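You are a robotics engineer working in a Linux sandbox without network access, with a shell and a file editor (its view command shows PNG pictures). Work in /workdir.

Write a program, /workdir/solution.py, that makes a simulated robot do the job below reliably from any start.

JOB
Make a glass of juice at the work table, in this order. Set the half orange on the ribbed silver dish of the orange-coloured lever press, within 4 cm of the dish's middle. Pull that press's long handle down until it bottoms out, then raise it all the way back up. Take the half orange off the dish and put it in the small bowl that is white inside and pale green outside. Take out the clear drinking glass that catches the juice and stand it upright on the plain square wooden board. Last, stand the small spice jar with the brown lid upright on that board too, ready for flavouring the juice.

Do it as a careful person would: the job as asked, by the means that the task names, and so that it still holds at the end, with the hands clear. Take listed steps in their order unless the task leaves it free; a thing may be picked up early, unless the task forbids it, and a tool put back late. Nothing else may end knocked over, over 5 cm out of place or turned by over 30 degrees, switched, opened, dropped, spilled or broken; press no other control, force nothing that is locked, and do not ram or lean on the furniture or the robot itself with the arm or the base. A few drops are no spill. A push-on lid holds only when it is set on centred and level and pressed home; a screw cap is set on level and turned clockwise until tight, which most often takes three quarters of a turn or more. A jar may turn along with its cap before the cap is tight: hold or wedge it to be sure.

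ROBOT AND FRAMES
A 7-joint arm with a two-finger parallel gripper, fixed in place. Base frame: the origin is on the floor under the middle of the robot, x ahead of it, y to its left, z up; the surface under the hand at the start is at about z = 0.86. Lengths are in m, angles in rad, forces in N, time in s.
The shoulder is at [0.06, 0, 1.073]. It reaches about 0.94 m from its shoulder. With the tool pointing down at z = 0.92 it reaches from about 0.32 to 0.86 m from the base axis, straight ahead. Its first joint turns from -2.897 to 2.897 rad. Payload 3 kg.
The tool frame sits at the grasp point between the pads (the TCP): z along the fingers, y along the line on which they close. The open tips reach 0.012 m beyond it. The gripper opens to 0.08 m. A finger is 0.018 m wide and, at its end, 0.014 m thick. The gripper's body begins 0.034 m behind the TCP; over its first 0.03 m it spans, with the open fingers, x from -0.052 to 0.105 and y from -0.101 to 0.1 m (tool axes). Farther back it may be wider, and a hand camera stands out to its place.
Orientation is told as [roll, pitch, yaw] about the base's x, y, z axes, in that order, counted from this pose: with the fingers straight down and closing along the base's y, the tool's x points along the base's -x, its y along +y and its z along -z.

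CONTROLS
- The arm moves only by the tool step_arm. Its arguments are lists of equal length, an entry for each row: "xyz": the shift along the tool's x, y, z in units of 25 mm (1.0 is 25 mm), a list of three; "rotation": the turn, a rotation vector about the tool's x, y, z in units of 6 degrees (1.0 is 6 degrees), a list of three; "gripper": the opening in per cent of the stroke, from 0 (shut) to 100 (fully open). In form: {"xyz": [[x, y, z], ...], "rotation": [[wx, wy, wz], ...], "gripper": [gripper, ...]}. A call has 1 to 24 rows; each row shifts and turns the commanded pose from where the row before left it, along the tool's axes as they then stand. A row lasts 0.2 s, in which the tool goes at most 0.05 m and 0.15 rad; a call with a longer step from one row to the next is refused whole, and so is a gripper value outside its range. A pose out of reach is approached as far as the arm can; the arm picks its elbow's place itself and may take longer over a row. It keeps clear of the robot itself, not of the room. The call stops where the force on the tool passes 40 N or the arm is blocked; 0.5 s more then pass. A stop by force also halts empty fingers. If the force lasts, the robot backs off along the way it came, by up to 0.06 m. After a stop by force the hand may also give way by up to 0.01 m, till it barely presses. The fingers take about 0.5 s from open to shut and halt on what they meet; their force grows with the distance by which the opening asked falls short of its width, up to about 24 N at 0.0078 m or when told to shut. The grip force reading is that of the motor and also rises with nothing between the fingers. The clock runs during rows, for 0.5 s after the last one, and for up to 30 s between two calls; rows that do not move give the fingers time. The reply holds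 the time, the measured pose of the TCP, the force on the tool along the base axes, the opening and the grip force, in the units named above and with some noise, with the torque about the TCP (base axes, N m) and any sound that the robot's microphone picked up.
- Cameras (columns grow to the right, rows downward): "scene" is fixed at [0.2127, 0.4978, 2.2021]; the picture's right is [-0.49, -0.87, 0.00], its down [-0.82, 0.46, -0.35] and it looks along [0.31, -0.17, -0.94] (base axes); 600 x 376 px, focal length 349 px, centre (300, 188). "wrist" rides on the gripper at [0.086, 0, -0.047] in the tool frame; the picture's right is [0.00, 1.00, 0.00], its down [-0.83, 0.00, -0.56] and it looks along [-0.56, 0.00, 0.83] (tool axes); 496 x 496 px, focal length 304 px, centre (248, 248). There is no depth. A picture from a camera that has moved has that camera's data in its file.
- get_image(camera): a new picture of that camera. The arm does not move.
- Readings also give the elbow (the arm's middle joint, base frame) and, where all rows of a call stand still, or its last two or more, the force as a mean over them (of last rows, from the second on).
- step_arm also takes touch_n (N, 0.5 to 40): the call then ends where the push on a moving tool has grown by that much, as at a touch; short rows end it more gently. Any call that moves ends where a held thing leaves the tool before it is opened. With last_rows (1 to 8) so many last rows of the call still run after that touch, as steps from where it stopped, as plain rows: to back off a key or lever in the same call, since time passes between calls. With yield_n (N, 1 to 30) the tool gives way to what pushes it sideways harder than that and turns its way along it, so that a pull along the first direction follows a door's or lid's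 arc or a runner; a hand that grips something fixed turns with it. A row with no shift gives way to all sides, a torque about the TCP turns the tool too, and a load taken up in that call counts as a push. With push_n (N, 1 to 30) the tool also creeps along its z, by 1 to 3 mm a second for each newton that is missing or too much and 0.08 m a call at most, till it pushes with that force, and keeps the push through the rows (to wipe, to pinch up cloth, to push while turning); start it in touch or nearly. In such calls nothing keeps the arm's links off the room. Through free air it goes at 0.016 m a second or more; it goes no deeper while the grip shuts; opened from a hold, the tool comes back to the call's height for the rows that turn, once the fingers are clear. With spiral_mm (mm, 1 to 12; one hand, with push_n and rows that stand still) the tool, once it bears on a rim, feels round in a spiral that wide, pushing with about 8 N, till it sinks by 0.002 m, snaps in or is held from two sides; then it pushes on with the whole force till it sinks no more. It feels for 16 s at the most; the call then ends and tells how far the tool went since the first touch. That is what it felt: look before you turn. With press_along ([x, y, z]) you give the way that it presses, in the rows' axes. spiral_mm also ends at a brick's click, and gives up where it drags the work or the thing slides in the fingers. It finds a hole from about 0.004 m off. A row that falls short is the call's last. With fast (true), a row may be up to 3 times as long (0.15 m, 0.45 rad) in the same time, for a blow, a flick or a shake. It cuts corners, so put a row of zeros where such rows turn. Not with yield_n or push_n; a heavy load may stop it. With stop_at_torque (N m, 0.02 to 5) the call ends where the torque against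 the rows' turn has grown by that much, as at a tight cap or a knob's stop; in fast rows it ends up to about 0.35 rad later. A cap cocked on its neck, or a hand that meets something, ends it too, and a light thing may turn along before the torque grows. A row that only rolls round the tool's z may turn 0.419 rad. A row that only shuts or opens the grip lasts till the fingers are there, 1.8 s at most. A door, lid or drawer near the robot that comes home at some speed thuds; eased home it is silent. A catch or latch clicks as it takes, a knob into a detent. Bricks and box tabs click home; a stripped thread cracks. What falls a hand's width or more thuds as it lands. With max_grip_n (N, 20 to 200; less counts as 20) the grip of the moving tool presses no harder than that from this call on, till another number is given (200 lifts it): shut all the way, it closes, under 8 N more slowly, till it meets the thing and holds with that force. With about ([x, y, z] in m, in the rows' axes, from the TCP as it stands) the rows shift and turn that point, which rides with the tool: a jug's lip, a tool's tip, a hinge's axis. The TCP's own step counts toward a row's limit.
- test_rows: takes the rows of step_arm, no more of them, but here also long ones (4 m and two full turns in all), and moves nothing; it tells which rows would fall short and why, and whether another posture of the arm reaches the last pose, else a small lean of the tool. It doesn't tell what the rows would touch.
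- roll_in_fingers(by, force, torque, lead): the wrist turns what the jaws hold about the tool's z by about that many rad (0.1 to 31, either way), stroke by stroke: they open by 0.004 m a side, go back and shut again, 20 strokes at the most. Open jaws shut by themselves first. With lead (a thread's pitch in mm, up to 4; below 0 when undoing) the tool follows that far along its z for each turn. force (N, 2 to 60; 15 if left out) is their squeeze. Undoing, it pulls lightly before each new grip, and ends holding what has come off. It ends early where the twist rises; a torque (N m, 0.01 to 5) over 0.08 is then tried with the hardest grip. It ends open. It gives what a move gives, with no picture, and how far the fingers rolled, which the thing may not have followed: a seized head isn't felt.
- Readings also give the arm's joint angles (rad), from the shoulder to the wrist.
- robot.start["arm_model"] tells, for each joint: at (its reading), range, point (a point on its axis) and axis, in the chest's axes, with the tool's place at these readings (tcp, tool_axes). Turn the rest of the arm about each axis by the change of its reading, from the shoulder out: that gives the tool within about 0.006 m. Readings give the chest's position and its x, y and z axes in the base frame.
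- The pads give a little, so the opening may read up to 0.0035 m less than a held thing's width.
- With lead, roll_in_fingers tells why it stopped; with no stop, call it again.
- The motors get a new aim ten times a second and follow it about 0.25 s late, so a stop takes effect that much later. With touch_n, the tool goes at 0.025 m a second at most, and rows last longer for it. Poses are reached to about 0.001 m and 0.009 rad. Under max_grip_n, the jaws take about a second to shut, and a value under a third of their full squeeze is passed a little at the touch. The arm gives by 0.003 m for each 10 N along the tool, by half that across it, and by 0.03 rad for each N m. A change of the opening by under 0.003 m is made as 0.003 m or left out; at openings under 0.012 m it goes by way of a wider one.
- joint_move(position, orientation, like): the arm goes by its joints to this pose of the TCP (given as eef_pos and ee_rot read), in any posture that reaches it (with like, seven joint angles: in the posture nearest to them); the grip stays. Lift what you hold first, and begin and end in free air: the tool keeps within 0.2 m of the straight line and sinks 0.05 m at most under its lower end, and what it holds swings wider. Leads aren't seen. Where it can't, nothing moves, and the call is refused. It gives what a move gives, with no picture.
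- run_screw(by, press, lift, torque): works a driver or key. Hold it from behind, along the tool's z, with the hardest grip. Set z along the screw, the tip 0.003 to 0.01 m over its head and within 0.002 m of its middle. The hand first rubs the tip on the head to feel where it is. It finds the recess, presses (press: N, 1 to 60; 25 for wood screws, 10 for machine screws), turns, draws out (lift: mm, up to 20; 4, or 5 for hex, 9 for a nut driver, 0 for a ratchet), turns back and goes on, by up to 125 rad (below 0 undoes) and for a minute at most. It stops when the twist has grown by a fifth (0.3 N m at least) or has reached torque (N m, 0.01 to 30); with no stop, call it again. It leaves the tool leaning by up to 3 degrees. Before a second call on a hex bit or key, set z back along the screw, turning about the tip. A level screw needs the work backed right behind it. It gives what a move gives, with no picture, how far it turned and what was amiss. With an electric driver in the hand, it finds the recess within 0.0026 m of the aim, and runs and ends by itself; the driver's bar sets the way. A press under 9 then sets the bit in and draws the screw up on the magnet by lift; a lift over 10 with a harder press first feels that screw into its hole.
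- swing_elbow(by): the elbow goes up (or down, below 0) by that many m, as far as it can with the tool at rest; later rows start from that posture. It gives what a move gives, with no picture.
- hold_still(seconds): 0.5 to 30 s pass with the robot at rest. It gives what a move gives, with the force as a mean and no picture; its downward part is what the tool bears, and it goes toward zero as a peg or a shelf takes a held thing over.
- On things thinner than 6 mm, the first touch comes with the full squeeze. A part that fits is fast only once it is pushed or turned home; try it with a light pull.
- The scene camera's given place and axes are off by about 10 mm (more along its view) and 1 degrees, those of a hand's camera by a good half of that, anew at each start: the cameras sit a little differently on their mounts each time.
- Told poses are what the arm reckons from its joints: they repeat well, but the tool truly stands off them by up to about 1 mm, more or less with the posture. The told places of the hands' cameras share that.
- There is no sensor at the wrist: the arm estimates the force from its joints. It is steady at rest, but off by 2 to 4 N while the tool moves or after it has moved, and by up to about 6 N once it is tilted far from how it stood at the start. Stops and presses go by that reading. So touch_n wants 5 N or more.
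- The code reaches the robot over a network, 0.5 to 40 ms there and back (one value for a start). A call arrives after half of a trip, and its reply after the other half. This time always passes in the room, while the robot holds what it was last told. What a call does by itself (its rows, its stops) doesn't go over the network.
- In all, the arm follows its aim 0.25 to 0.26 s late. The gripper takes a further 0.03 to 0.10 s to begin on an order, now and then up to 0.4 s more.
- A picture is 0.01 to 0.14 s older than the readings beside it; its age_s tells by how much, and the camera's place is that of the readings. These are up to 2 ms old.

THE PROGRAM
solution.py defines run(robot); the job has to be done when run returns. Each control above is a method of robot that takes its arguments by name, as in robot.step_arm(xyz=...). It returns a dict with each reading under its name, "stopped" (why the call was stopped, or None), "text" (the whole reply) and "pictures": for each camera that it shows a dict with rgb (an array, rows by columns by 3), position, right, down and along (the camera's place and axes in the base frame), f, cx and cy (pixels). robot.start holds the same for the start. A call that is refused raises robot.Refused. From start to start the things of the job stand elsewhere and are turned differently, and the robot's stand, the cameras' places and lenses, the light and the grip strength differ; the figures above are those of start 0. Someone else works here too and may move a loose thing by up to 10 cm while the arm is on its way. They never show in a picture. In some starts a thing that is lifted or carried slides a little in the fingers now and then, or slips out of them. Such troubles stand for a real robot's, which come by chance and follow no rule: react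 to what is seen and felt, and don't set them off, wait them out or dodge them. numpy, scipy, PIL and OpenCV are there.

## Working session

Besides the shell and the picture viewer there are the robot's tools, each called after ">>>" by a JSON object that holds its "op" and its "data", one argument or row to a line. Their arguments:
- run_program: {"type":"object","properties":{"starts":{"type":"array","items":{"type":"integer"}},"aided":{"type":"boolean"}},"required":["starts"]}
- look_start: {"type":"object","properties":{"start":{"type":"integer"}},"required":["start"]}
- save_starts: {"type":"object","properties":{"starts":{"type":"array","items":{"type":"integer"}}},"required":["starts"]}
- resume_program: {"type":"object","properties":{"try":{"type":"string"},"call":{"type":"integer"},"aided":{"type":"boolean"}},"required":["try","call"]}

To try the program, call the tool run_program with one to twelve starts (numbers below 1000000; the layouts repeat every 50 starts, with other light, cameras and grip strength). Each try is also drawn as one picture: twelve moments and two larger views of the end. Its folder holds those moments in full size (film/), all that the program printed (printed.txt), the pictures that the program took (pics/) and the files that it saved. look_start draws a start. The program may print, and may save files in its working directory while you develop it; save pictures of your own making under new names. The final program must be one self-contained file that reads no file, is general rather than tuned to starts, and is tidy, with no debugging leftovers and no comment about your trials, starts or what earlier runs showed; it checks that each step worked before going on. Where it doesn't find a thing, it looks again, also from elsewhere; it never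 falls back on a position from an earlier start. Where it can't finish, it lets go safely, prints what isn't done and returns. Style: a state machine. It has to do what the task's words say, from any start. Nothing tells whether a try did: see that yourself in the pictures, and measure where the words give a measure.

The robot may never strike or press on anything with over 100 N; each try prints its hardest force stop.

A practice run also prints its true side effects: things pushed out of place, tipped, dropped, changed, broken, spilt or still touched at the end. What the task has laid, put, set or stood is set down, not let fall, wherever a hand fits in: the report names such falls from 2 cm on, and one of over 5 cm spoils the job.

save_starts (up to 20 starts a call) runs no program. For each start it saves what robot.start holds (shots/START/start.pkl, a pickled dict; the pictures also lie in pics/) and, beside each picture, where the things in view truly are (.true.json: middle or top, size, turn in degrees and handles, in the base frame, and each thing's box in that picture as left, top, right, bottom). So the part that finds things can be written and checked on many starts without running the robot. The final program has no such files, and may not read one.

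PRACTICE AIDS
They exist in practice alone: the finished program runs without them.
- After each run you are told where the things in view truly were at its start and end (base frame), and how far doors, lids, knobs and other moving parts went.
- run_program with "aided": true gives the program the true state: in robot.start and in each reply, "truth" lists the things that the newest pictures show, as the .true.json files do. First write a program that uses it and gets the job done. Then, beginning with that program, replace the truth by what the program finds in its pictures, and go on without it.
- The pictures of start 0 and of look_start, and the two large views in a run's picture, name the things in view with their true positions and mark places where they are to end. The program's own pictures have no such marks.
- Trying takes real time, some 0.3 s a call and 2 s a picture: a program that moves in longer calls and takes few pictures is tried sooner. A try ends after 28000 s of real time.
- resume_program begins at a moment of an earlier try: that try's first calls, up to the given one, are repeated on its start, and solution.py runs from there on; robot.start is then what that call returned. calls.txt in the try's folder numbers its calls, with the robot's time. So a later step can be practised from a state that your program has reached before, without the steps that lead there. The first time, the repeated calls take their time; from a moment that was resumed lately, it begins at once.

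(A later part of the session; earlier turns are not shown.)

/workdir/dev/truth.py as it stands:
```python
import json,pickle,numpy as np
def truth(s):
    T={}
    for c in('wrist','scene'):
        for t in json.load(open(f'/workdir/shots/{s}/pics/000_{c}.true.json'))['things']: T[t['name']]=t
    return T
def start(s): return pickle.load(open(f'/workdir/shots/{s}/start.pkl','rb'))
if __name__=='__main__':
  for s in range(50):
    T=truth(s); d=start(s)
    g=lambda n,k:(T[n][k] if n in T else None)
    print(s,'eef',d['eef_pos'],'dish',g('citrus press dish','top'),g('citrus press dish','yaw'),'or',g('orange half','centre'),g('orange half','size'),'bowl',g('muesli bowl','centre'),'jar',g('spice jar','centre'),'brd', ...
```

```bash
cd /workdir; cat src/p2_arm.py
```

```text
# ---------------------------------------------------------------------------------------------
# The arm: its shape, its reach and its motions
# ---------------------------------------------------------------------------------------------
NO_LOAD = np.zeros((0, 4))


class Trouble(Exception):
    """A step did not go as it should."""


def hand_spheres(opening):
    """Spheres (x, y, z, radius) in the tool frame that cover the hand and the last link."""
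    spheres = []
    for side in (-1, 1):
        spheres += [(0, side * (opening / 2 + 0.006), 0.003, 0.009),
                    (0, side * (opening / 2 + 0.012), -0.022, 0.013)]
    spheres += [(0, y, -0.054, 0.021) for y in np.linspace(-0.084, 0.084, 8)]
    spheres += [(0, y, -0.080, 0.030) for y in np.linspace(-0.072, 0.072, 5)]
    spheres += [(-0.036, 0, -0.060, 0.021), (0.090, 0, -0.064, 0.020), (0.055, 0, -0.080, 0.012),
                (0, 0, -0.130, 0.047), (0, -0.065, -0.125, 0.027), (0, 0, -0.170, 0.047),
                (0, 0, -0.210, 0.053), (0, 0, -0.240, 0.050)]
    return np.array(spheres)


class ArmModel:
    """Kinematics for many postures at once, used to compare ways before taking one."""
    # Spheres on the forearm: along it from the wrist, along the wrist's axis, radius.
    FOREARM = np.array([(0, 0, 0.056), (0, 0.075, 0.056), (-0.10, 0.08, 0.04),
                        (-0.20, 0.02, 0.06), (-0.28, 0, 0.06)])

    def __init__(self, start):
        model, chest = start["arm_model"], np.array(start["chest position"])
        self.at = np.array(model["at"])
        self.low, self.high = np.array(model["range"]).T
        self.points, self.axes = np.array(model["point"]) + chest, unit(model["axis"])
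        self.tcp = np.array(model["tcp"]) + chest
        self.tool = Rotation.from_matrix(np.array(model["tool_axes"]).T).as_matrix()

    def forward(self, joints):
        """Tool point, tool axes, and a point and the axis of each joint."""
        turn = np.broadcast_to(np.eye(3), (len(joints), 3, 3))
        shift = np.zeros((len(joints), 3))
        points, axes = [], []
        for point, axis, angle in zip(self.points, self.axes, (joints - self.at).T):
            points.append(turn @ point + shift)
            axes.append(turn @ axis)
            turn = turn @ Rotation.from_rotvec(angle[:, None] * axis).as_matrix()
            shift = points[-1] - turn @ point
        return turn @ self.tcp + shift, turn @ self.tool, np.stack(points, 1), np.stack(axes, 1)

    def approach(self, joints, point, axes, rounds=6):
        """The postures nearest to the given ones for these tool poses, and what they miss by."""
        for _ in range(rounds):
            tcp, tool, pivots, hinges = self.forward(joints)
            twist = Rotation.from_matrix(axes @ tool.transpose(0, 2, 1)).as_rotvec()
            error = np.concatenate([point - tcp, 0.3 * twist], 1)
            effect = np.concatenate([np.cross(hinges, tcp[:, None] - pivots), 0.3 * hinges], 2)
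            miss = np.linalg.norm(error, axis=1)
            normal = effect.transpose(0, 2, 1) @ effect
            normal += (1e-4 + 0.02 * miss)[:, None, None] * np.eye(6)
            step = (effect @ np.linalg.solve(normal, error[..., None]))[..., 0]
            joints = np.clip(joints + step, self.low, self.high)
        return joints, miss

    def spheres(self, joints, hand):
        """Centres and radii of the hand's spheres and of those that cover the forearm."""
        tcp, tool, pivots, hinges = self.forward(joints)
        centres = tcp[:, None] + hand[:, :3] @ tool.transpose(0, 2, 1)
        forearm = pivots[:, 4, None] + self.FOREARM[:, :2] @ hinges[:, 4:6]
        return np.concatenate([centres, forearm], 1), np.r_[hand[:, 3], self.FOREARM[:, 2]]

    def slack(self, joints):
        """How far the postures are from a joint's limit or the stretched arm (rad)."""
        to_limit = np.minimum(joints - self.low, self.high - joints).min(1)
        return np.minimum(to_limit, joints[:, 3] - 0.55)


class Arm:
    """Moves the real arm and keeps its latest readings."""

    def __init__(self, robot):
        self.robot = robot
        self.model = ArmModel(robot.start)
        self.opening = STROKE
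        self.load = NO_LOAD
        self.read(robot.start)
        self.pose = Pose.from_axes(self.point, self.axes)

    def read(self, reply):
        self.point = np.array(reply["eef_pos"])
        self.axes = Rotation.from_euler("xyz", reply["ee_rot"]).as_matrix() @ FINGERS_DOWN
        self.joints = np.array(reply["joint angles"])
        self.force = np.array(reply["wrist_force"])
        self.width, self.grip_force = reply["width"], reply["finger_force"]
        self.stopped = reply["stopped"]

    def rows(self, frames, stride, twist):
        """Rows of (shift, turn), in the controls' units, from the present pose through frames."""
        point, axes, rows = self.point, self.axes, []
        for frame in frames:
            shift = frame.point - point
            turn = Rotation.from_matrix(axes.T @ frame.axes).as_rotvec()
            count = int(max(np.linalg.norm(shift) / stride, np.linalg.norm(turn) / twist)) + 1
            step = Rotation.from_rotvec(turn / count).as_matrix()
            for _ in range(count):
                rows.append(np.r_[axes.T @ shift / 0.025, turn / (6 * DEG)] / count)
                axes = axes @ step
            point = frame.point
        return rows

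    def step(self, rows, **options):
        """Runs rows until they end or the arm is stopped."""
        for first in range(0, len(rows), 24):
            part = np.array(rows[first:first + 24])
            self.read(self.robot.step_arm(xyz=part[:, :3].tolist(), rotation=part[:, 3:].tolist(),
                                          gripper=[100 * self.opening / STROKE] * len(part),
                                          **options))
            if self.stopped:
                break

    def follow(self, frames, stride=0.04, twist=0.13, **options):
        """Moves through the frames and comes to rest; tells why it was stopped, if it was."""
        self.step(self.rows(frames, stride, twist) + [np.zeros(6)], **options)
        last = frames[-1]
        if isinstance(last, Pose) and not self.stopped:
            self.pose = last
        elif isinstance(last, Pose):
            self.pose = self.nearest_pose(frames)
        return self.stopped

    def nearest_pose(self, poses):
        """The pose on the way through the given poses at which the arm stands."""
        way = [self.pose] + route([self.pose] + poses, 20)
        pose = min(way, key=lambda p: np.linalg.norm(p.point - self.point)
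                   + 0.1 * np.linalg.norm(p.axes - self.axes))
        return pose.shifted(self.point - pose.point)

    def travel(self, poses, **options):
        """Goes straight from pose to pose, turning the wrist the way that it can turn."""
        way = []
        for a, b in zip([self.pose] + poses, poses):
            turn = max(abs(unwound(b) - unwound(a)), abs(b.pitch - a.pitch))
            way += between(a, b, int(turn / (14 * DEG)) + 1)
        return self.follow(way, **options)

    def set_opening(self, opening):
        self.opening = min(opening, STROKE)
        self.step([np.zeros(6)] * 2)

    def rest(self, seconds):
        self.read(self.robot.hold_still(seconds=seconds))

    def raise_elbow(self):
        self.read(self.robot.swing_elbow(by=0.3))
```

```bash
cd /workdir; cat src/p3_views.py src/p4_eyes.py
```

```text
# ---------------------------------------------------------------------------------------------
# Pictures of the hand camera: geometry, calibration and depth
# ---------------------------------------------------------------------------------------------
class View:
    """One picture of the hand camera, with the fingers masked out."""

    def __init__(self, picture, arm_point, arm_axes, width):
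        self.rgb = np.asarray(picture["rgb"], np.uint8)
        self.focal = picture["f"]
        self.centre = np.array([picture["cx"], picture["cy"]]) - 0.5
        self.told_place = np.array(picture["position"], float)
        told = np.array([picture["right"], picture["down"], picture["along"]]).T
        self.told_axes = Rotation.from_matrix(told).as_matrix()
        self.remount(np.zeros(6))
        self.open = np.ones(self.rgb.shape[:2], np.float32)
        for side in (-1, 1):
            finger = [(x, side * (width / 2 + y), z) for x in (-0.014, 0.014)
                      for y, z in ((-0.005, 0.018), (0.02, 0.018), (-0.005, -0.01), (0.035, -0.036))]
            self.hide(arm_point + np.array(finger) @ arm_axes.T)

    def remount(self, error):
        """Applies the mount's error: a shift and a turn in the camera's axes."""
        self.place = self.told_place + self.told_axes @ error[:3]
        self.axes = self.told_axes @ Rotation.from_rotvec(error[3:]).as_matrix()

    def hide(self, points):
        """Masks out what the hull of these points covers."""
        outline = cv2.convexHull(np.clip(self.project(points), -2000, 2000).astype(np.int32))
        cv2.fillConvexPoly(self.open, outline, 0)

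    def project(self, points):
        local = (points - self.place) @ self.axes
        return self.centre + self.focal * local[..., :2] / np.maximum(local[..., 2:], 1e-3)

    def rays(self, pixels):
        """Directions through pixels, scaled to a unit of depth."""
        flat = (pixels - self.centre) / self.focal
        return np.concatenate([flat, np.ones_like(flat[..., :1])], -1) @ self.axes.T

    def sample(self, image, points):
        """The image's values where a 2-D array of points shows, and whether each is in view."""
        pixels = np.clip(self.project(points), -9, 9999).astype(np.float32)
        seen = cv2.remap(self.open, pixels, None, cv2.INTER_LINEAR) > 0.99
        return cv2.remap(image, pixels, None, cv2.INTER_LINEAR, None, cv2.BORDER_REPLICATE), seen


def mount_error(views):
    """How the camera sits off its told place, from spots that two views share."""
    sift, matcher = cv2.SIFT_create(700, contrastThreshold=0.015), cv2.BFMatcher()
    spots = [sift.detectAndCompute(cv2.cvtColor(v.rgb, cv2.COLOR_RGB2GRAY), v.open.astype(np.uint8))
             for v in views]
    pairs = []
    for i, j in combinations(range(len(views)), 2):
        if min(len(spots[i][0]), len(spots[j][0])) > 1:
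            good = [best for best, second in matcher.knnMatch(spots[i][1], spots[j][1], k=2)
                    if best.distance < 0.75 * second.distance]
            pairs += [(i, j, *spots[i][0][m.queryIdx].pt, *spots[j][0][m.trainIdx].pt)
                      for m in sorted(good, key=lambda m: m.distance)[:60]]
    pairs = np.array(pairs)
    first, second = pairs[:, 0].astype(int), pairs[:, 1].astype(int)
    focal = views[0].focal
    ray_a, ray_b = (np.c_[(pairs[:, k:k + 2] - 0.25 - views[0].centre) / focal, np.ones(len(pairs))]
                    for k in (2, 4))
    told_places = np.array([v.told_place for v in views])
    told_axes = np.array([v.told_axes for v in views])

    def off_epipolar_line(error):
        axes = told_axes @ Rotation.from_rotvec(error[3:]).as_matrix()
        places = told_places + told_axes @ error[:3]
        base = places[second] - places[first]
        a, b = np.einsum("nij,nj->ni", axes[first], ray_a), np.einsum("nij,nj->ni", axes[second], ray_b)
        line_a = np.einsum("nji,nj->ni", axes[first], np.cross(base, b))
        line_b = np.einsum("nji,nj->ni", axes[second], np.cross(base, a))
        slope = np.linalg.norm(np.c_[line_a[:, :2], line_b[:, :2]], axis=1) + 1e-9
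        return focal * (ray_a * line_a).sum(1) / slope

    error, usual = np.zeros(6), np.repeat([0.005, 0.01], 3)
    for gate in (15, 5, 2):
        kept = np.abs(off_epipolar_line(error)) < gate
        error = least_squares(lambda e: np.r_[off_epipolar_line(e)[kept], 0.5 * e / usual], error,
                              loss="soft_l1", f_scale=gate / 5, x_scale=usual).x
    return error


def stereo_points(middle, others):
    """Points in the room that a view and its close neighbours agree on (a sweep of planes)."""
    def detail(view):
        light = np.log(cv2.GaussianBlur(view.rgb.astype(np.float32), (0, 0), 0.7) + 25)
        return light - cv2.GaussianBlur(light, (0, 0), 4)

    rows, columns = middle.open.shape
    pixels = np.dstack(np.meshgrid(np.arange(0, columns, 2.0), np.arange(0, rows, 2.0)))
    rays = middle.rays(pixels)
    own = detail(middle)[::2, ::2]
    details = [detail(view) for view in others]
    nearness = np.linspace(0.5, 6.0, 84)
    costs = np.zeros((len(nearness), *own.shape[:2]), np.float32)
    for cost, near in zip(costs, nearness):
        for view, image in zip(others, details):
            theirs, seen = view.sample(image, middle.place + rays / near)
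            differs = np.where(seen, np.minimum(np.abs(own - theirs).sum(2), 0.4), 0.4)
            cost += cv2.blur(differs.astype(np.float32), (5, 5))
    best, least = costs.argmin(0), costs.min(0)
    elsewhere = np.abs(np.arange(len(nearness))[:, None, None] - best) > 2
    sure = (least < 0.75 * np.where(elsewhere, costs, np.inf).min(0)) & (middle.open[::2, ::2] > 0)
    planes = np.where(sure & (best > 0) & (best < len(nearness) - 1), best, -1).astype(np.int16)
    cv2.filterSpeckles(planes, -1, 25, 1)
    row, column = np.nonzero(planes >= 0)
    before, at, after = (costs[best[row, column] + k, row, column] for k in (-1, 0, 1))
    exact = best[row, column] + 0.5 * (before - after) / (np.maximum(before, after) - at + 1e-6)
    near = np.interp(exact, np.arange(len(nearness)), nearness)
    return middle.place + rays[row, column] / near[:, None]


class Eyes:
    """Takes pictures with the hand camera and finds things in them."""

    def __init__(self, arm, room):
        self.arm, self.room = arm, room
        self.error = np.zeros(6)
        self.views = [self.view_of(arm.robot.start)]

    def view_of(self, reply):
        arm = self.arm
        view = View(reply["pictures"]["wrist"], arm.point, arm.axes, arm.width)
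        view.remount(self.error)
        return view

    def look(self):
        self.views.append(self.view_of(self.arm.robot.get_image(camera="wrist")))
        return self.views[-1]

    def triple(self, heading, go_to=None):
        """Three views from high above, a few centimetres apart."""
        middle = Pose.for_camera(ARM_AXIS + 0.48 * compass(heading) + 1.44 * UP, heading + 170 * DEG, 136 * DEG)
        views = []
        for shift in (0.05 * compass(heading + np.pi / 2), 0 * UP, -0.05 * compass(heading)):
            if go_to and not views:
                go_to(middle.shifted(shift))
            elif self.arm.travel([middle.shifted(shift)]):
                raise Trouble(self.arm.stopped)
            views.append(self.look())
        return views

    def calibrate(self):
        self.error = mount_error(self.views)
        for view in self.views:
            view.remount(self.error)

    def measure_depth(self, triple):
        self.room.add_points(stereo_points(triple[1], triple[::2]))
```

```bash
cd /workdir; cat src/p5_plan.py src/p6_job.py; cat dev/hook.py dev/mk.sh dev/ld.py
```

```text
# ---------------------------------------------------------------------------------------------
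# What stands on the table, and ways between those things
# ---------------------------------------------------------------------------------------------
class Room:
    """The things of the job as upright cylinders, and all else as a map of distances."""
    CORNER, CELL, CELLS = np.array([-0.2, -1.1, TABLE - 0.02]), 0.008, (175, 280, 80)
    # Cylinders: ahead of the thing's middle, radius, foot and top above the thing's own foot.
    SHAPES = {
        "orange": [(0, ORANGE_RADIUS, 0, ORANGE_RADIUS)],
        "bowl": [(0, BOWL_RADIUS, 0, BOWL_HEIGHT)],
        "jar": [(0, JAR_RADIUS, 0, JAR_HEIGHT)],
        "glass": [(0, GLASS_RADIUS, 0, GLASS_HEIGHT)],
        "dish": [(0, DISH_RADIUS, 0.135, 0.169)],
        "press": [(0.08, 0.035, 0, 0.235)],
        "lever": [(0.085, 0.045, 0.255, 0.35), (0.12, 0.022, 0.28, 0.37),
                  (0.16, 0.022, 0.35, 0.42), (0.188, 0.022, 0.39, 0.49)],
    }

    def __init__(self):
        self.places = {}
        self.points = np.zeros((0, 3))
        self.distances = None

    def cylinders(self, without=()):
        """Rows of x, y, radius, foot and top."""
        rows = []
        for name, shape in self.SHAPES.items():
            place = self.places.get("press" if name in ("dish", "lever") else name)
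            if place is not None and name not in without:
                rows += [(*place.local(ahead, 0, 0)[:2], radius, place.point[2] + foot,
                          place.point[2] + top) for ahead, radius, foot, top in shape]
        return np.array(rows).reshape(-1, 5)

    def from_things(self, points, without=()):
        """Distance of each point from the nearest thing of the job; below zero inside it."""
        cylinders, points = self.cylinders(without), points[..., None, :]
        out = np.linalg.norm(points[..., :2] - cylinders[:, :2], axis=-1) - cylinders[:, 2]
        over = np.maximum(cylinders[:, 3] - points[..., 2], points[..., 2] - cylinders[:, 4])
        outside = np.hypot(np.maximum(out, 0), np.maximum(over, 0))
        return (outside + np.minimum(np.maximum(out, over), 0)).min(-1, initial=1.0)

    def add_points(self, points):
        raised = (points[:, 2] > TABLE + 0.028) & (np.hypot(*(points - ARM_AXIS).T[:2]) > 0.2)
        self.points = np.concatenate([self.points, points[raised]])
        self.distances = None

    def note(self, name, place):
        """Records where a thing is; what was seen of it there no longer counts as clutter."""
        self.places[name] = place
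        own = self.from_things(self.points) < 0.022
        if own.any():
            self.points, self.distances = self.points[~own], None

    def clearance(self, centres, radii, without=()):
        """Least distance of each set of spheres from everything but the table itself."""
        if self.distances is None:
            edges = [low + self.CELL * (np.arange(n + 1) - 0.5) for low, n in zip(self.CORNER, self.CELLS)]
            self.distances = distance_transform_edt(np.histogramdd(self.points, edges)[0] < 3, self.CELL)
        cells = np.moveaxis((centres - self.CORNER) / self.CELL, -1, 0)
        clutter = map_coordinates(self.distances, cells, order=1, mode="nearest")
        return (np.minimum(clutter, self.from_things(centres, without)) - radii).min(-1)


class Planner:
    """Picks among hand poses and ways to them by reach and by room to spare."""
    ROOMY, EASY = 0.035, 0.4

    def __init__(self, arm, room):
        self.arm, self.room = arm, room

    def trace(self, ways, joints, hand=None, without=()):
        """Follows ways of equal length in the model. Gives the last postures and, for each pose
        on the way, the strain on the joints and the hand's clearance."""
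        model, strain, clear = self.arm.model, [], []
        for poses in zip(*ways):
            points, axes = np.array([p.point for p in poses]), Pose.stacked_axes(poses)
            joints, miss = model.approach(joints, points, axes)
            tight = np.maximum(0, 1 - model.slack(joints) / self.EASY)
            strain.append(tight ** 2 + 20 * (miss > 0.002))
            clear.append(np.ones(len(ways)) if hand is None else
                         self.room.clearance(*model.spheres(joints, hand), without))
        return joints, np.array(strain), np.array(clear)

    def crowding(self, clear):
        return np.maximum(0, 1 - clear / self.ROOMY) ** 2 * 3 + 10 * (clear < 0)

    def detours(self, start, end):
        """Ways from start to end, each by one point between, with a cost for their length."""
        first, last = bearing(start.point), bearing(end.point)
        middles = [(start.point + end.point) / 2]
        middles += [ARM_AXIS + radius * compass(heading) for radius in (0.30, 0.40, 0.52)
                    for heading in (first, (first + last) / 2, last, last + 0.3 * np.sign(last - first))]
        ways, costs = [], []
        for middle, rise, share in product(middles, (0, 0.05, 0.13), (0.5, 1.0)):
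            height = max(start.point[2], end.point[2]) + rise
            turned = between(start, end, 2)[int(share)]
            via = turned.shifted(at_height(middle, height) - turned.point)
            way = [start.at(start.point[2] + rise), via, end.at(end.point[2] + rise), end]
            length = sum(np.linalg.norm(a.point - b.point) for a, b in zip([start] + way, way))
            ways.append(way)
            costs.append(length + 2 * rise)
        return ways, costs

    def choose(self, approaches, penalties=None, without=()):
        """Each approach is a list of poses: where to arrive, then how to close in. Gives the best
        one and a way to its first pose. While closing in, the named things may be neared."""
        arm = self.arm
        hand = hand_spheres(arm.opening)
        laden = np.concatenate([hand, arm.load])
        penalties = np.zeros(len(approaches)) if penalties is None else np.array(penalties)

        def closing_cost(chosen, joints):
            ways = [[approaches[i][0]] + route(approaches[i], 2) for i in chosen]
            _, strain, clear = self.trace(ways, joints, hand, without)
            return penalties[chosen] + strain.max(0) + self.crowding(clear).max(0), clear.min(0)

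        everyone = np.arange(len(approaches))
        joints = self.trace([between(arm.pose, a[0], 6) for a in approaches],
                            np.tile(arm.joints, (len(approaches), 1)))[0]
        favourites = np.argsort(closing_cost(everyone, joints)[0])[:4]
        chosen, ways, lengths = [], [], []
        for i in favourites:
            more, costs = self.detours(arm.pose, approaches[i][0])
            chosen, ways, lengths = chosen + [i] * len(more), ways + more, lengths + costs
        poses = [w[:1] + route(w[:3], 7) + w[3:] for w in ways]
        joints, strain, clear = self.trace(poses, np.tile(arm.joints, (len(ways), 1)), laden)
        closing, closest = closing_cost(np.array(chosen), joints)
        crowding = self.crowding(clear)
        total = closing + lengths + strain.max(0) + crowding.max(0) + crowding.mean(0)
        best = int(np.argmin(total))
        self.last = (total[best], closing[best], closest[best], clear[:, best].min(), strain[:, best].max())
        if max(strain[:, best].max(), closing[best]) >= 20:
            raise Trouble("there is no way within reach")
        return approaches[chosen[best]], ways[best]


# ---------------------------------------------------------------------------------------------
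# The job
# ---------------------------------------------------------------------------------------------
ORANGE_PITCH = 70 * DEG     # leaning back, the hand fits between the dish and the raised lever
ORANGE_GRIP = 0.0165        # height of the grip above the cut face
PEEL_GRIP = 0.020           # higher, so that the half hangs deep into the bowl
ORANGE_OPENING = 0.066      # holds the half orange without crushing it
GLASS_PITCH = 170 * DEG     # nearly level, with the camera on top
GLASS_GRIP = 0.081
SQUEEZE_FORCE = 27.0
SPOT_OFFSET = 0.047         # from the board's middle to where a thing is stood


def handle_frame(press, angle):
    """The tool pose whose fingers straddle the press's handle from the right-hand side, with the
    lever pulled forward by the given angle."""
    back, left = compass(press.heading), compass(press.heading + np.pi / 2)
    swing = Rotation.from_rotvec(-angle * left).as_matrix()
    along_handle = swing @ (0.276 * back + 0.961 * UP)
    slant = max(0.0, 25 * DEG - 0.4 * angle)
    fingers = np.cos(slant) * left + np.sin(slant) * np.cross(left, along_handle)
    point = press.local(0.08, 0, DISH_TOP + 0.05) + swing @ (0.110 * back + 0.242 * UP)
    axes = unit([along_handle, np.cross(fingers, along_handle), fingers]).T
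    return Frame(point + 0.002 * fingers, axes)


def jar_grip(pitch):
    """Height of the grip that takes the jar's body and leaves the lid clear of the palm."""
    lean = abs(pitch - np.pi / 2)
    return JAR_HEIGHT - (0.032 - LID_RADIUS * np.sin(lean)) / np.cos(lean)


class Job:
    """A state machine: each state does one step, checks it and names the next state."""
    TRIES = 5

    def __init__(self, robot):
        self.arm = Arm(robot)
        self.room = Room()
        self.eyes = Eyes(self.arm, self.room)
        self.planner = Planner(self.arm, self.room)
        self.places = self.room.places
        self.held = None
        self.taken_from = None
        self.squeezes = 0
        self.todo = ["press the half orange", "put it in the bowl", "stand the glass on the board",
                     "stand the jar on the board"]

    def run(self):
        state, visits = self.survey, {}
        while state is not None:
            visits[state] = visits.get(state, 0) + 1
            if visits[state] > self.TRIES:
                self.give_up()
                return
            try:
                state = state()
            except (Trouble, self.arm.robot.Refused) as trouble:
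                print(f"{state.__name__}: {trouble}")
                state = self.recover(state)

    # ----- moving and handling ---------------------------------------------------------------
    def move(self, poses, **options):
        self.expect_free(self.arm.travel(poses, **options))

    def expect_free(self, stopped):
        if self.held and not self.holding():
            raise Trouble(f"the {self.held} has left the fingers")
        if stopped:
            raise Trouble(stopped)

    def go_to(self, *choices):
        """Goes to the best of the given poses by a free way."""
        self.follow_way(self.planner.choose([[pose, pose] for pose in choices])[1])

    def follow_way(self, way):
        self.move(way, **(dict(stride=0.022, twist=0.10) if self.held else {}))

    def holding(self):
        return self.arm.width > self.arm.opening + 0.0007 and self.arm.width > 0.03

    def hover(self, name, options, without):
        """Goes to where work on a thing begins and checks from there that it is still in its
        place. options(place) lists (approach, penalty); the approach to take is returned."""
        for _ in range(5):
            place = self.places[name]
            approach, way = self.planner.choose(*zip(*options(place)), without)
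            self.follow_way(way)
            seen = self.eyes.locate(name, [self.eyes.look()], place)
            if seen is None:
                self.search(name)
                continue
            self.room.note(name, seen)
            if gap(seen.point, place.point) < 0.012:
                return [pose.shifted(seen.point - place.point) for pose in approach]
        raise Trouble(f"the {name} does not stay in its place")

    def search(self, name):
        raise Trouble(f"the {name} is not to be seen")

    def grasp(self, name, pose, opening, widths, lift):
        """Closes on a thing at the hand's present pose and lifts it a little."""
        arm, place = self.arm, self.places[name]
        arm.set_opening(opening)
        if not widths[0] < arm.width < widths[1]:
            raise Trouble(f"the fingers missed the {name}")
        self.held, self.taken_from = name, pose
        _, radius, _, height = Room.SHAPES[name][0]
        middles = [place.point + z * UP for z in np.linspace(radius / 2, height - radius / 2, 3)]
        arm.load = np.c_[(np.array(middles) - arm.point) @ arm.axes, [0.9 * radius] * 3]
        self.grip_height = arm.point[2] - place.point[2]
        del self.places[name]
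        self.move([pose.shifted(lift * UP)], stride=0.006)

    def set_down(self, pose, early=0.012):
        """Lowers the held thing, slowly at the last, until it stands."""
        arm = self.arm
        self.move([pose.shifted(early * UP)], stride=0.012)
        arm.travel([pose.shifted(-0.002 * UP)], stride=0.0012, touch_n=6)
        self.expect_free(None)

    def let_go(self, foot, opening=STROKE):
        self.arm.set_opening(opening)
        self.room.note(self.held, Place(foot))
        self.held, self.arm.load = None, NO_LOAD

    def recover(self, state):
        return None

    def give_up(self):
        print("Not done: " + ", ".join(self.todo))

    # ----- the states ------------------------------------------------------------------------
    def survey(self):
        """Looks over the whole table, calibrates the camera and finds the things of the job."""
        arm, eyes = self.arm, self.eyes
        headings = np.array([50, 17, -16, -49]) * DEG
        triples = [eyes.triple(heading) for heading in headings[::1 if bearing(arm.point) > 0 else -1]]
        eyes.calibrate()
        for triple in triples:
            eyes.measure_depth(triple)
        views = [view for triple in triples for view in triple]
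        for name in ("press", "orange", "bowl", "jar", "board"):
            place = eyes.locate(name, views)
            self.room.note(name, place) if place else self.search(name)
        self.room.note("glass", Place(at_height(self.places["press"].point, PLINTH_TOP)))
        self.inspect_press()
        return self.take_orange

    def inspect_press(self):
        """Looks at the press from the front and renews its place."""
        press = self.places["press"]
        self.go_to(Pose(press.local(-0.15, 0, DISH_TOP + 0.14), press.heading, 76 * DEG))
        self.arm.raise_elbow()
        view = self.eyes.look()
        seen = self.eyes.locate("press", [view], press)
        self.room.note("press", seen) if seen else self.search("press")
        return view

    def pick_orange(self):
        """Takes the half orange from the table or from the dish."""
        def from_above(place):
            for turn in np.arange(-105, 200, 15) * DEG:
                pose = Pose(place.point + ORANGE_GRIP * UP, bearing(place.point) + turn, ORANGE_PITCH)
                yield [pose.shifted(0.08 * UP), pose.shifted(0.04 * UP), pose], 0.1 * abs(turn)

        def from_the_front(place):
            pose = Pose(place.point + PEEL_GRIP * UP, self.places["press"].heading, ORANGE_PITCH)
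            above = pose.shifted(0.03 * UP)
            yield [above.shifted(0.02 * UP - 0.09 * compass(pose.heading)), above, pose], 0

        on_dish = self.places["orange"].point[2] > DISH_TOP - 0.02
        start, above, pose = self.hover("orange", from_the_front if on_dish else from_above,
                                        ("orange", "dish", "lever") if on_dish else ("orange",))
        self.move([above], stride=0.02)
        self.arm.travel([pose], stride=0.004, touch_n=7)
        self.grasp("orange", self.arm.pose, ORANGE_OPENING, (ORANGE_OPENING + 0.0007, 0.078), 0.025)
        if on_dish:
            self.move([self.arm.pose.shifted(-0.11 * compass(pose.heading))], stride=0.02)

    def take_orange(self):
        self.pick_orange()
        return self.load_press

    def load_press(self):
        """Sets the half orange on the middle of the dish."""
        press = self.places["press"]
        pose = Pose(at_height(press.point, DISH_TOP + self.grip_height), press.heading, ORANGE_PITCH)
        above = pose.shifted(0.024 * UP)
        front = above.shifted(-0.12 * compass(press.heading))
        self.go_to(front)
        self.move([above], stride=0.015)
        self.set_down(pose)
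        self.let_go(at_height(press.point, DISH_TOP))
        self.move([above.shifted(0.01 * UP), front.shifted(0.02 * UP)], stride=0.02)
        seen = self.eyes.locate("orange", [self.inspect_press()], self.places["orange"])
        self.room.note("orange", seen) if seen else self.search("orange")
        centred = gap(self.places["orange"].point, self.places["press"].point) < 0.012
        return self.squeeze if centred else self.take_orange

    def squeeze(self):
        """Pulls the handle down as far as it goes, lets the juice run and raises the handle."""
        arm, press = self.arm, self.places["press"]
        front, top = arm.pose, handle_frame(press, 0)
        way_in = [front.at(DISH_TOP + 0.3), top.backed(0.07).shifted(-0.12 * compass(press.heading)),
                  top.backed(0.07)]
        self.expect_free(arm.follow(way_in))
        self.expect_free(arm.follow([top], stride=0.005, touch_n=8))
        arm.set_opening(0.032)
        arc = [handle_frame(press, angle) for angle in np.arange(3, 91, 3) * DEG]
        self.expect_free(arm.follow(arc, stride=0.016))
        self.bear_down(arc[-1].axes[:, 1])
        arm.follow(arc[::-1], stride=0.016)
        arm.follow([handle_frame(press, -1.0 * DEG)], stride=0.003)
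        arm.set_opening(STROKE)
        self.expect_free(arm.follow([top.backed(0.07)], stride=0.015))
        self.expect_free(arm.follow(way_in[1::-1]))
        self.move([front])
        view = self.inspect_press()
        self.todo.pop(0)
        return self.take_peel

    def bear_down(self, closing_line):
        arm = self.arm
        down = -np.sign(closing_line[2])
        idle, push = arm.force, 0.0
        for _ in range(40):
            if push > SQUEEZE_FORCE - 0.5:
                break
            step = np.clip(0.0004 * (SQUEEZE_FORCE - push), 0.001, 0.004 if push < 15 else 0.002)
            arm.step([np.array([0, down * step / 0.025, 0, 0, 0, 0])])
            push = (arm.force - idle) @ (-down * closing_line)
            self.log(push, idle)
        arm.rest(5)
        self.log((arm.force - idle) @ (-down * closing_line), idle)

    def take_peel(self):
        self.pick_orange()
        return self.fill_bowl

    def fill_bowl(self):
        """Lowers the pressed half into the bowl as far as the fingers fit, and lets go."""
        def options(bowl):
            for turn, pitch in product(np.arange(-110, 181, 10) * DEG, np.array([50, 60, 70, 85, 100]) * DEG):
                pose = Pose(at_height(bowl.point, TABLE + 0.058), bearing(bowl.point) + turn, pitch)
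                above = pose.shifted(0.032 * UP)
                yield [above.backed(0.09), above, pose], (pitch - ORANGE_PITCH) ** 2 + 0.1 * turn ** 2

        start, above, pose = self.hover("bowl", options, ("bowl",))
        self.move([above], stride=0.012)
        self.arm.travel([pose], stride=0.003, touch_n=6)
        width = self.arm.width
        self.let_go(self.places["bowl"].point + 0.02 * UP, width + 0.005)
        self.arm.set_opening(width - 0.004)
        self.move([above, start], stride=0.012)
        self.arm.set_opening(STROKE)
        self.eyes.look()
        self.todo.pop(0)
        return self.take_glass

    def take_glass(self):
        """Takes the glass by its upper part, from the side, and draws it out."""
        def options(glass):
            for turn in np.arange(-55, 1, 5) * DEG:
                heading = self.places["press"].heading + turn
                pose = Pose(glass.point + GLASS_GRIP * UP - 0.006 * compass(heading), heading + np.pi, GLASS_PITCH)
                yield [pose.shifted(-0.11 * compass(heading)), pose], 0

        start, pose = self.hover("glass", options, ("glass", "dish", "press"))
        self.move([pose.shifted(0.6 * (start.point - pose.point))], stride=0.02)
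        self.move([pose], stride=0.005, touch_n=7)
        self.grasp("glass", pose, 0.0, (0.058, 0.072), 0.006)
        self.move([start.shifted(0.006 * UP), start.shifted(0.025 * UP)], stride=0.012)
        return self.stand_glass

    def stand_glass(self):
        def options(board):
            outward = bearing(board.point)
            for side, turn in product(np.arange(-90, 91, 45) * DEG, np.arange(-90, 1, 10) * DEG):
                spot = board.point + SPOT_OFFSET * compass(outward + side)
                ahead = compass(outward + turn)
                pose = Pose(spot + self.grip_height * UP - 0.006 * ahead, outward + turn + np.pi, GLASS_PITCH)
                above = pose.shifted(0.03 * UP)
                yield [above.shifted(0.03 * UP - 0.12 * ahead), above, pose], 0.2 * abs(side)

        start, above, pose = self.hover("board", options, ())
        ahead = -compass(pose.heading)
        self.move([above], stride=0.015)
        self.set_down(pose)
        self.let_go(at_height(pose.point + 0.006 * ahead, BOARD_TOP))
        self.move([pose.shifted(-0.06 * ahead), start], stride=0.015)
        self.eyes.look()
        self.todo.pop(0)
        return self.take_jar

    def take_jar(self):
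        """Takes the jar from above by its body, at a lean that also reaches the board."""
        def options(jar):
            for turn, pitch in product(np.arange(-105, 200, 15) * DEG, np.array([72, 90]) * DEG):
                pose = Pose(jar.point + jar_grip(pitch) * UP, bearing(jar.point) + turn, pitch)
                far = gap(self.places["board"].point, ARM_AXIS) > 0.76
                yield ([pose.shifted(0.09 * UP), pose.shifted(0.05 * UP), pose],
                       0.1 * abs(turn) + (2 * (pitch > 80 * DEG) if far else 0.5 * (pitch < 80 * DEG)))

        start, above, pose = self.hover("jar", options, ("jar",))
        self.move([above], stride=0.02)
        self.arm.travel([pose], stride=0.005, touch_n=7)
        self.grasp("jar", self.arm.pose, 0.0, (0.036, 0.05), 0.04)
        return self.stand_jar

    def stand_jar(self):
        def options(board):
            for side, turn in product(np.arange(0, 360, 30) * DEG, np.arange(-105, 200, 15) * DEG):
                spot = board.point + SPOT_OFFSET * compass(side)
                pose = Pose(spot + self.grip_height * UP, bearing(spot) + turn, self.taken_from.pitch)
                if gap(spot, self.places["glass"].point) > 0.075:
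                    yield [pose.shifted(0.09 * UP), pose.shifted(0.03 * UP), pose], 0.1 * abs(turn)

        start, above, pose = self.hover("board", options, ())
        self.set_down(pose)
        self.let_go(at_height(pose.point, BOARD_TOP), 0.062)
        self.move([above, start], stride=0.015)
        self.arm.set_opening(STROKE)
        self.eyes.look()
        self.todo.pop(0)
        return self.final_check

    def final_check(self):
        self.eyes.triple(bearing(self.places["board"].point), self.go_to)
        return None


def run(robot):
    Job(robot).run()

# ---- development hooks
import pickle, traceback, sys, time as _time
NAMES={'press':'citrus press dish','orange':'orange half','bowl':'muesli bowl','jar':'spice jar','board':'fruit board','glass':'juice glass'}
REC=[]; TRUE={}; JOB=[]; LOG=[]
def true_place(name):
    t=TRUE.get(NAMES[name])
    if t is None: return None
    if name=='press': return Place(at_height(t['top'],TABLE),(t['yaw']+90)*DEG)
    if name=='board': return Place(at_height(t['top'],BOARD_TOP),t['yaw']*DEG)
    return Place(at_height(t['centre'],t['foot_top_z'][0]))
def _truth(reply):
    for t in reply.get('truth') or []:
        if t['name']=='fruit board' and 'top' not in t: continue
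        old=TRUE.get(t['name']); k='top' if 'top' in t else 'centre'
        if old and JOB and t['name'] in NAMES.values() and k in old and gap(old[k],t[k])>0.02 and t['name']!='citrus press lever' and NAMES.get(JOB[0].held)!=t['name'] and not old.get('_held'):
            print('  MOVED',t['name'],old[k],t[k],'tcp',JOB[0].arm.point.round(2),'t',reply.get('t'))
        TRUE[t['name']]=dict(t,_held=bool(JOB and NAMES.get(JOB[0].held)==t['name']))
_read=Arm.read
def read(self,reply):
    _read(self,reply); _truth(reply); self.t=reply['t']; self.reply=reply
    LOG.append((self.t,STATE[0],self.point,self.force,self.width,self.grip_force,self.stopped,self.joints,{k:(v.get('centre'),v.get('tilt'),v.get('now')) for k,v in TRUE.items()}))
    if self.stopped and 'changed by' not in self.stopped: print('  stop',STATE[0],self.t,self.point.round(3),self.force,self.stopped[:70])
Arm.read=read
STATE=['']
_view=Eyes.view_of
def view_of(self,reply):
    _truth(reply); a=self.arm; v=_view(self,reply); v.index=len(REC)
    REC.append(dict(tag=STATE[0],pic=reply['pictures']['wrist'],p=a.point,R=a.axes,q=a.joints,w=a.width,load=a.load,truth=[dict(t) for t in TRUE.values()],seen=[t['name'] for t in reply.get('truth') or []],t=a.t,held=JOB[0].held if JOB else None,places={k:(p.point.copy(),p.heading) for k,p in self.room.places.items()}))
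    return v
Eyes.view_of=view_of
if USE_TRUTH: Eyes.locate=lambda self,name,views,near=None:true_place(name)
_choose=Planner.choose
def choose(self,approaches,*a):
    r=_choose(self,approaches,*a); p=r[0][0]
    if self.last[0]>2.5: print('  plan',STATE[0],'turn',round((unwound(p)-bearing(p.point))/DEG),'pitch',round(p.pitch/DEG),np.round(self.last,3))
    return r
Planner.choose=choose
PUSH=[]
def log(self,push,idle): PUSH.append((round(float(push),1),round(self.arm.grip_force,1),TRUE.get('citrus press lever',{}).get('now')))
Job.log=log
def _state(n):
    f=getattr(Job,n)
    def g(self):
        STATE[0]=n; r=f(self)
        if n=='squeeze': print('  push',PUSH[-1],'lever',TRUE.get('citrus press lever',{}).get('now'))
        return r
    g.__name__=n; setattr(Job,n,g)
for n in 'survey take_orange load_press squeeze take_peel fill_bowl take_glass stand_glass take_jar stand_jar final_check'.split(): _state(n)
def run(robot):
    job=Job(robot); JOB.append(job)
    try: job.run()
    finally: pickle.dump(REC,open('rec.pkl','wb')); pickle.dump((LOG,PUSH),open('log.pkl','wb'))
#!/bin/bash
# mk.sh truth|dev|final
cd /workdir
cat src/p[1-9]*.py > solution.py
if [ "$1" = truth ]; then echo "USE_TRUTH=True" >> solution.py; cat dev/hook.py >> solution.py; fi
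if [ "$1" = dev ]; then echo "USE_TRUTH=False" >> solution.py; cat dev/hook.py >> solution.py; fi
python -c "import solution"
import sys,pickle,time,glob,json
sys.path.insert(0,'/workdir/dev')
for f in sorted(glob.glob('/workdir/src/p[1-4]*.py')): exec(compile(open(f).read(),f,'exec'))
from mont import mont
def load(d):
    rec=pickle.load(open(f'/workdir/runs/{d}/rec.pkl','rb'))
    return rec,[View(r['pic'],r['p'],r['R'],r.get('w',0.08)) for r in rec]
def tt(r): return {t['name']:t for t in (r['truth'] or [])}
def save(ims,nc): cv2.imwrite('/workdir/pics/m.png',mont(ims,nc))
```

```bash
cd /workdir; ls runs | tr '\n' ' '; cat dev/rv.py dev/mont.py; python dev/rv.py runs/023_start9 2,5,8,11,13,14,15,16,17,18,19,20 0.8 4
```

```text
002_start1 005_start1 006_start30 007_start30 008_start30 009_start1 010_start1 011_start1 011_start14 011_start3 011_start4 011_start6 012_start3 013_start3 014_start3 015_start3 016_start3 017_start3 018_start31 019_start20 019_start30 020_start17 020_start20 020_start30 020_start36 021_start1 021_start17 022_start1 022_start17 023_start0 023_start14 023_start18 023_start2 023_start20 023_start28 023_start3 023_start30 023_start34 023_start41 023_start49 023_start9 import sys,pickle,cv2,numpy as np
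sys.path.insert(0,'/workdir/dev')
from mont import mont
rec=pickle.load(open(sys.argv[1]+'/rec.pkl','rb'))
sel=[int(x) for x in sys.argv[2].split(',')] if len(sys.argv)>2 and sys.argv[2]!='all' else range(len(rec))
sc=float(sys.argv[3]) if len(sys.argv)>3 else 1
ims=[]
for i in sel:
    im=rec[i]['pic']['rgb'][:,:,::-1].copy(); im=cv2.resize(im,None,fx=sc,fy=sc,interpolation=cv2.INTER_AREA); cv2.putText(im,f"{i} {rec[i]['tag']}",(5,18),0,0.55,(0,255,255),2); ims.append(im)
cv2.imwrite('/workdir/pics/m.png',mont(ims,min(len(ims),int(sys.argv[4]) if len(sys.argv)>4 else 4)))
import sys,cv2,numpy as np
sys.path.insert(0,'/workdir/dev')
from truth import *
def mont(ims,nc):
    h,w=ims[0].shape[:2]
    while len(ims)%nc: ims.append(np.zeros_like(ims[0]))
    return np.vstack([np.hstack(ims[i:i+nc]) for i in range(0,len(ims),nc)])
if __name__=='__main__':
    cam=sys.argv[1]; ss=[int(x) for x in sys.argv[2].split(',')]
    ims=[]
    for s in ss:
        im=start(s)['pictures'][cam]['rgb'][:,:,::-1].copy()
        cv2.putText(im,str(s),(5,20),0,0.7,(0,255,255),2)
        ims.append(im)
    cv2.imwrite('/workdir/pics/m.png',mont(ims,3))
```

View /workdir/pics/m.png

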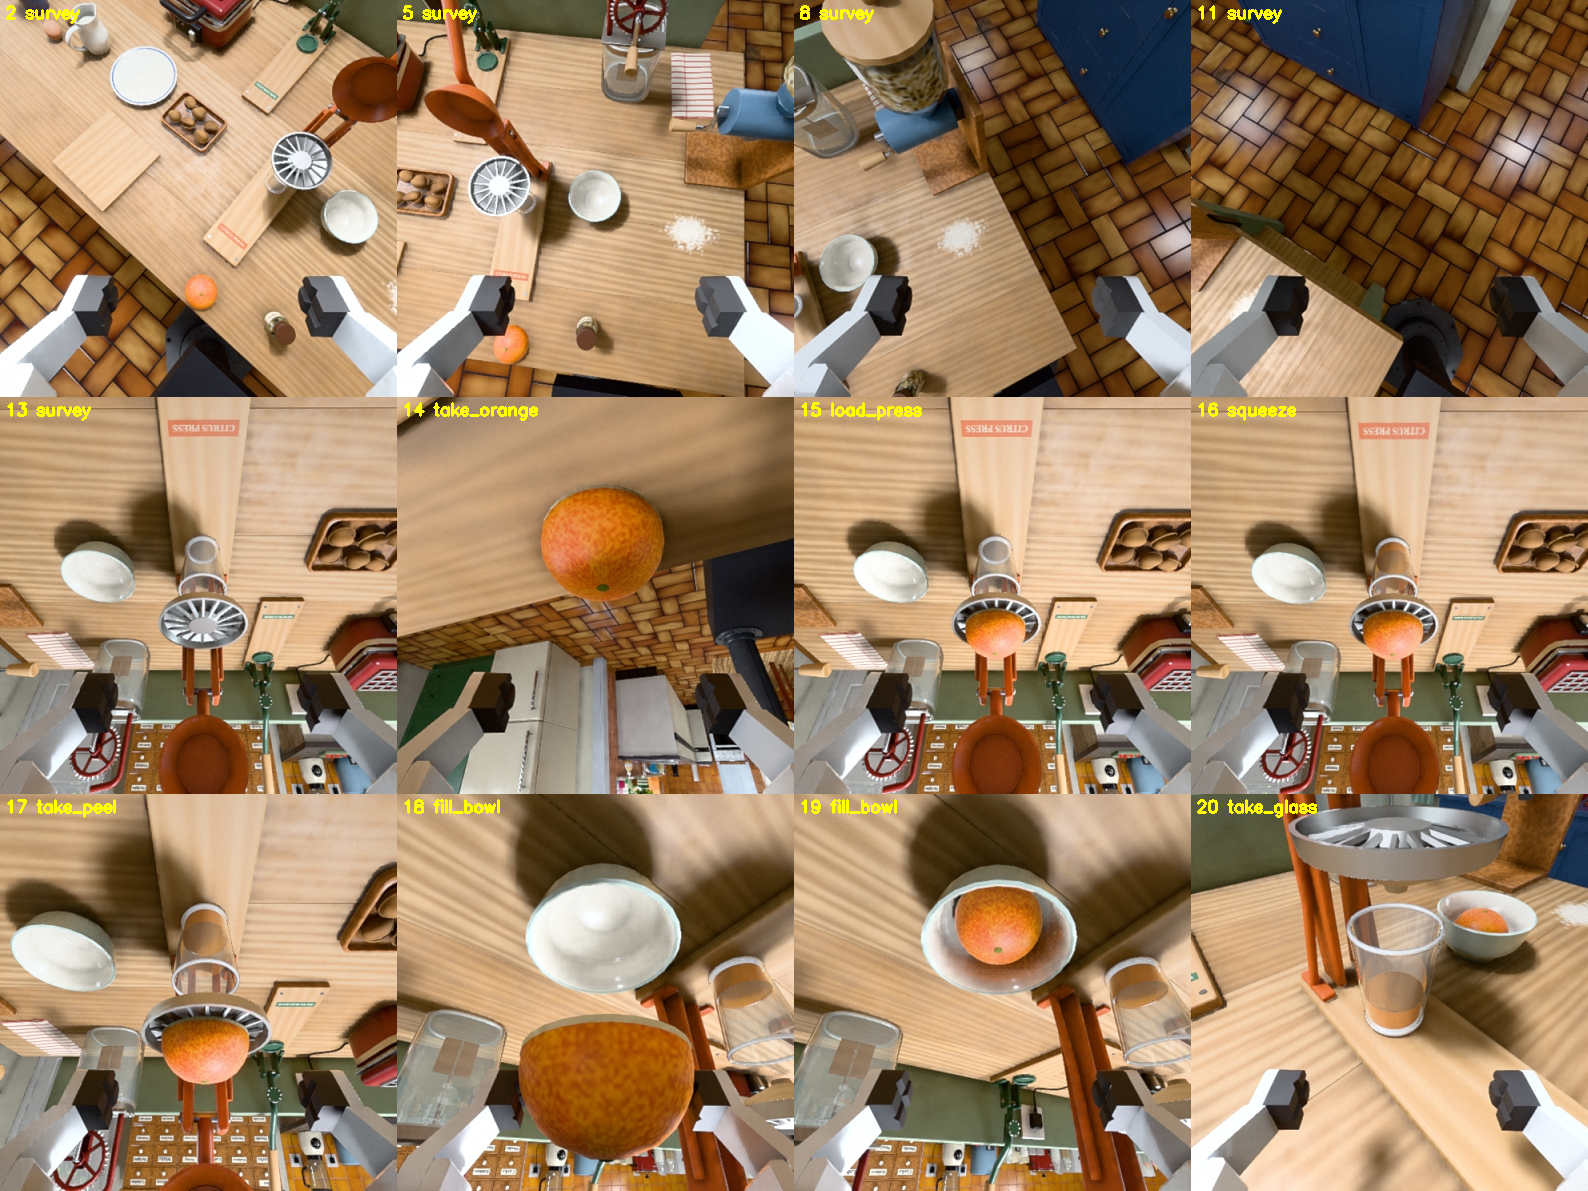

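```bash
cd /workdir; cat dev/lg.py; for s in 3 34 9 2; do echo == $s; python dev/lg.py 023_start$s fill_bowl orange,bowl | tail -9; done
```

```text
import sys,pickle,numpy as np
LOG,PUSH=pickle.load(open(f'/workdir/runs/{sys.argv[1]}/log.pkl','rb'))
names=sys.argv[3].split(',') if len(sys.argv)>3 else []
if sys.argv[2]=='push': print(PUSH)
for i,(t,st,p,F,w,g,stop,q,T) in enumerate(LOG):
    if st in sys.argv[2].split(','): print(i,t,st[:8],p.round(4).tolist(),F.tolist(),w,g,(stop or '')[:30],*[[v for k,v in T.items() if n in k][:1] for n in names if n!='q'],q.round(2).tolist() if 'q' in names else '')
== 3
68 145.1 fill_bow [0.8181, 0.1655, 1.0192] [0.7, 0.9, -0.7] 0.0686 10.3  [([0.818, 0.164, 1.017], 20, None)] [([0.852, 0.214, 0.89], 0, None)] 
69 147.4 fill_bow [0.8516, 0.2138, 0.9499] [-1.1, 0.8, -2.9] 0.0686 10.0  [([0.851, 0.213, 0.948], 20, None)] [([0.852, 0.214, 0.89], 0, None)] 
70 150.8 fill_bow [0.8525, 0.215, 0.9208] [0.1, 1.8, 2.7] 0.0675 9.6  [([0.852, 0.214, 0.919], 20, None)] [([0.852, 0.214, 0.891], 0, None)] 
71 153.0 fill_bow [0.8524, 0.2154, 0.9216] [1.3, 0.6, 0.9] 0.0694 0.1  [([0.851, 0.213, 0.918], 26, None)] [([0.852, 0.214, 0.891], 0, None)] 
72 153.9 fill_bow [0.8523, 0.2154, 0.9209] [0.4, 0.7, -0.8] 0.0671 16.4  [([0.851, 0.214, 0.917], 26, None)] [([0.852, 0.214, 0.89], 0, None)] 
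73 156.8 fill_bow [0.819, 0.1647, 1.0175] [-0.1, 1.4, -3.0] 0.0671 16.4  [([0.818, 0.163, 1.014], 26, None)] [([0.852, 0.214, 0.89], 0, None)] 
74 157.9 fill_bow [0.8189, 0.1649, 1.0167] [0.0, 1.6, -1.9] 0.08 0.0  [([0.767, 0.091, 0.878], 0, None)] [([0.852, 0.214, 0.89], 0, None)] 
== 34
69 142.8 fill_bow [0.6148, 0.1286, 1.0287] [0.5, 0.2, -0.1] 0.0679 9.3  [([0.615, 0.128, 1.027], 10, None)] [([0.66, 0.131, 0.89], 0, None)] 
70 145.1 fill_bow [0.6598, 0.132, 0.9504] [0.7, -0.2, 0.3] 0.0679 9.4  [([0.66, 0.131, 0.949], 10, None)] [([0.66, 0.131, 0.89], 0, None)] 
71 148.5 fill_bow [0.6598, 0.1307, 0.9173] [1.8, 0.8, 1.6] 0.0667 2.8  [([0.66, 0.13, 0.916], 10, None)] [([0.66, 0.131, 0.891], 0, None)] 
72 149.4 fill_bow [0.6598, 0.1309, 0.9173] [2.2, 0.2, 1.0] 0.0689 0.0  [([0.661, 0.131, 0.915], 6, None)] [([0.66, 0.13, 0.89], 0, None)] 
73 150.3 fill_bow [0.6599, 0.1308, 0.9176] [1.6, -0.2, 1.0] 0.0662 16.4  [([0.661, 0.13, 0.915], 6, None)] [([0.66, 0.13, 0.89], 0, None)] 
74 153.2 fill_bow [0.6145, 0.1292, 1.0282] [1.6, -0.6, 0.2] 0.0662 17.2  [([0.616, 0.129, 1.026], 6, None)] [([0.66, 0.13, 0.89], 0, None)] 
75 154.3 fill_bow [0.6145, 0.1292, 1.0283] [1.5, -0.7, 1.1] 0.0799 0.1  [([0.651, 0.126, 0.886], 172, None)] [([0.656, 0.13, 0.89], 0, None)] 
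== 9
67 145.3 fill_bow [0.6067, 0.1455, 1.0357] [-0.3, 0.2, 1.0] 0.068 10.1  [([0.607, 0.145, 1.035], 0, None)] [([0.631, 0.163, 0.89], 0, None)] 
68 147.7 fill_bow [0.6315, 0.1635, 0.9502] [-0.2, 4.2, -0.4] 0.068 10.0  [([0.631, 0.163, 0.95], 0, None)] [([0.631, 0.163, 0.89], 0, None)] 
69 150.6 fill_bow [0.631, 0.1631, 0.9182] [-0.3, 2.7, 0.4] 0.068 9.7  [([0.631, 0.163, 0.918], 0, None)] [([0.631, 0.163, 0.89], 0, None)] 
70 151.5 fill_bow [0.631, 0.1628, 0.918] [-0.3, 1.0, -0.6] 0.0706 0.0  [([0.631, 0.163, 0.9], 1, None)] [([0.631, 0.162, 0.89], 0, None)] 
71 152.6 fill_bow [0.631, 0.1629, 0.9181] [0.0, 2.0, 0.0] 0.0638 0.1  [([0.631, 0.163, 0.9], 1, None)] [([0.631, 0.163, 0.89], 0, None)] 
72 155.5 fill_bow [0.6062, 0.1447, 1.0342] [-0.1, 1.7, -0.3] 0.0638 0.0  [([0.631, 0.163, 0.9], 1, None)] [([0.631, 0.163, 0.89], 0, None)] 
73 156.6 fill_bow [0.6062, 0.1447, 1.0342] [-0.2, 1.7, -0.3] 0.0798 0.0  [([0.631, 0.163, 0.9], 1, None)] [([0.631, 0.163, 0.89], 0, None)] 
== 2
70 151.3 fill_bow [0.6468, -0.0052, 1.0566] [0.3, 0.3, -2.3] 0.0676 10.8  [([0.648, -0.005, 1.055], 10, None)] [([0.801, 0.091, 0.89], 0, None)] 
71 153.8 fill_bow [0.7604, 0.1087, 1.0275] [-0.7, -0.5, -0.1] 0.0676 10.9  [([0.761, 0.108, 1.026], 10, None)] [([0.801, 0.091, 0.89], 0, None)] 
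72 156.1 fill_bow [0.8009, 0.0917, 0.9492] [0.6, 0.9, -0.2] 0.0676 10.3  [([0.802, 0.091, 0.948], 10, None)] [([0.801, 0.091, 0.89], 0, None)] 
73 159.0 fill_bow [0.8008, 0.0902, 0.9183] [0.1, -0.1, -1.2] 0.0674 10.9  [([0.802, 0.09, 0.917], 10, None)] [([0.801, 0.091, 0.891], 0, None)] 
74 160.1 fill_bow [0.8011, 0.0904, 0.9192] [0.8, -0.4, 1.4] 0.0691 0.0  [([0.803, 0.09, 0.9], 9, None)] [([0.801, 0.091, 0.891], 1, None)] 
75 161.2 fill_bow [0.801, 0.0904, 0.9178] [-0.2, -1.7, -1.9] 0.063 0.1  [([0.803, 0.09, 0.9], 8, None)] [([0.802, 0.091, 0.89], 0, None)] 
76 164.1 fill_bow [0.7597, 0.1082, 1.0285] [-0.4, 1.0, 2.6] 0.063 0.1  [([0.803, 0.09, 0.9], 8, None)] [([0.802, 0.091, 0.89], 0, None)] 
77 165.2 fill_bow [0.7597, 0.1081, 1.0285] [-0.3, 0.9, 2.7] 0.08 0.0  [([0.803, 0.09, 0.9], 8, None)] [([0.802, 0.091, 0.89], 0, None)] 
```

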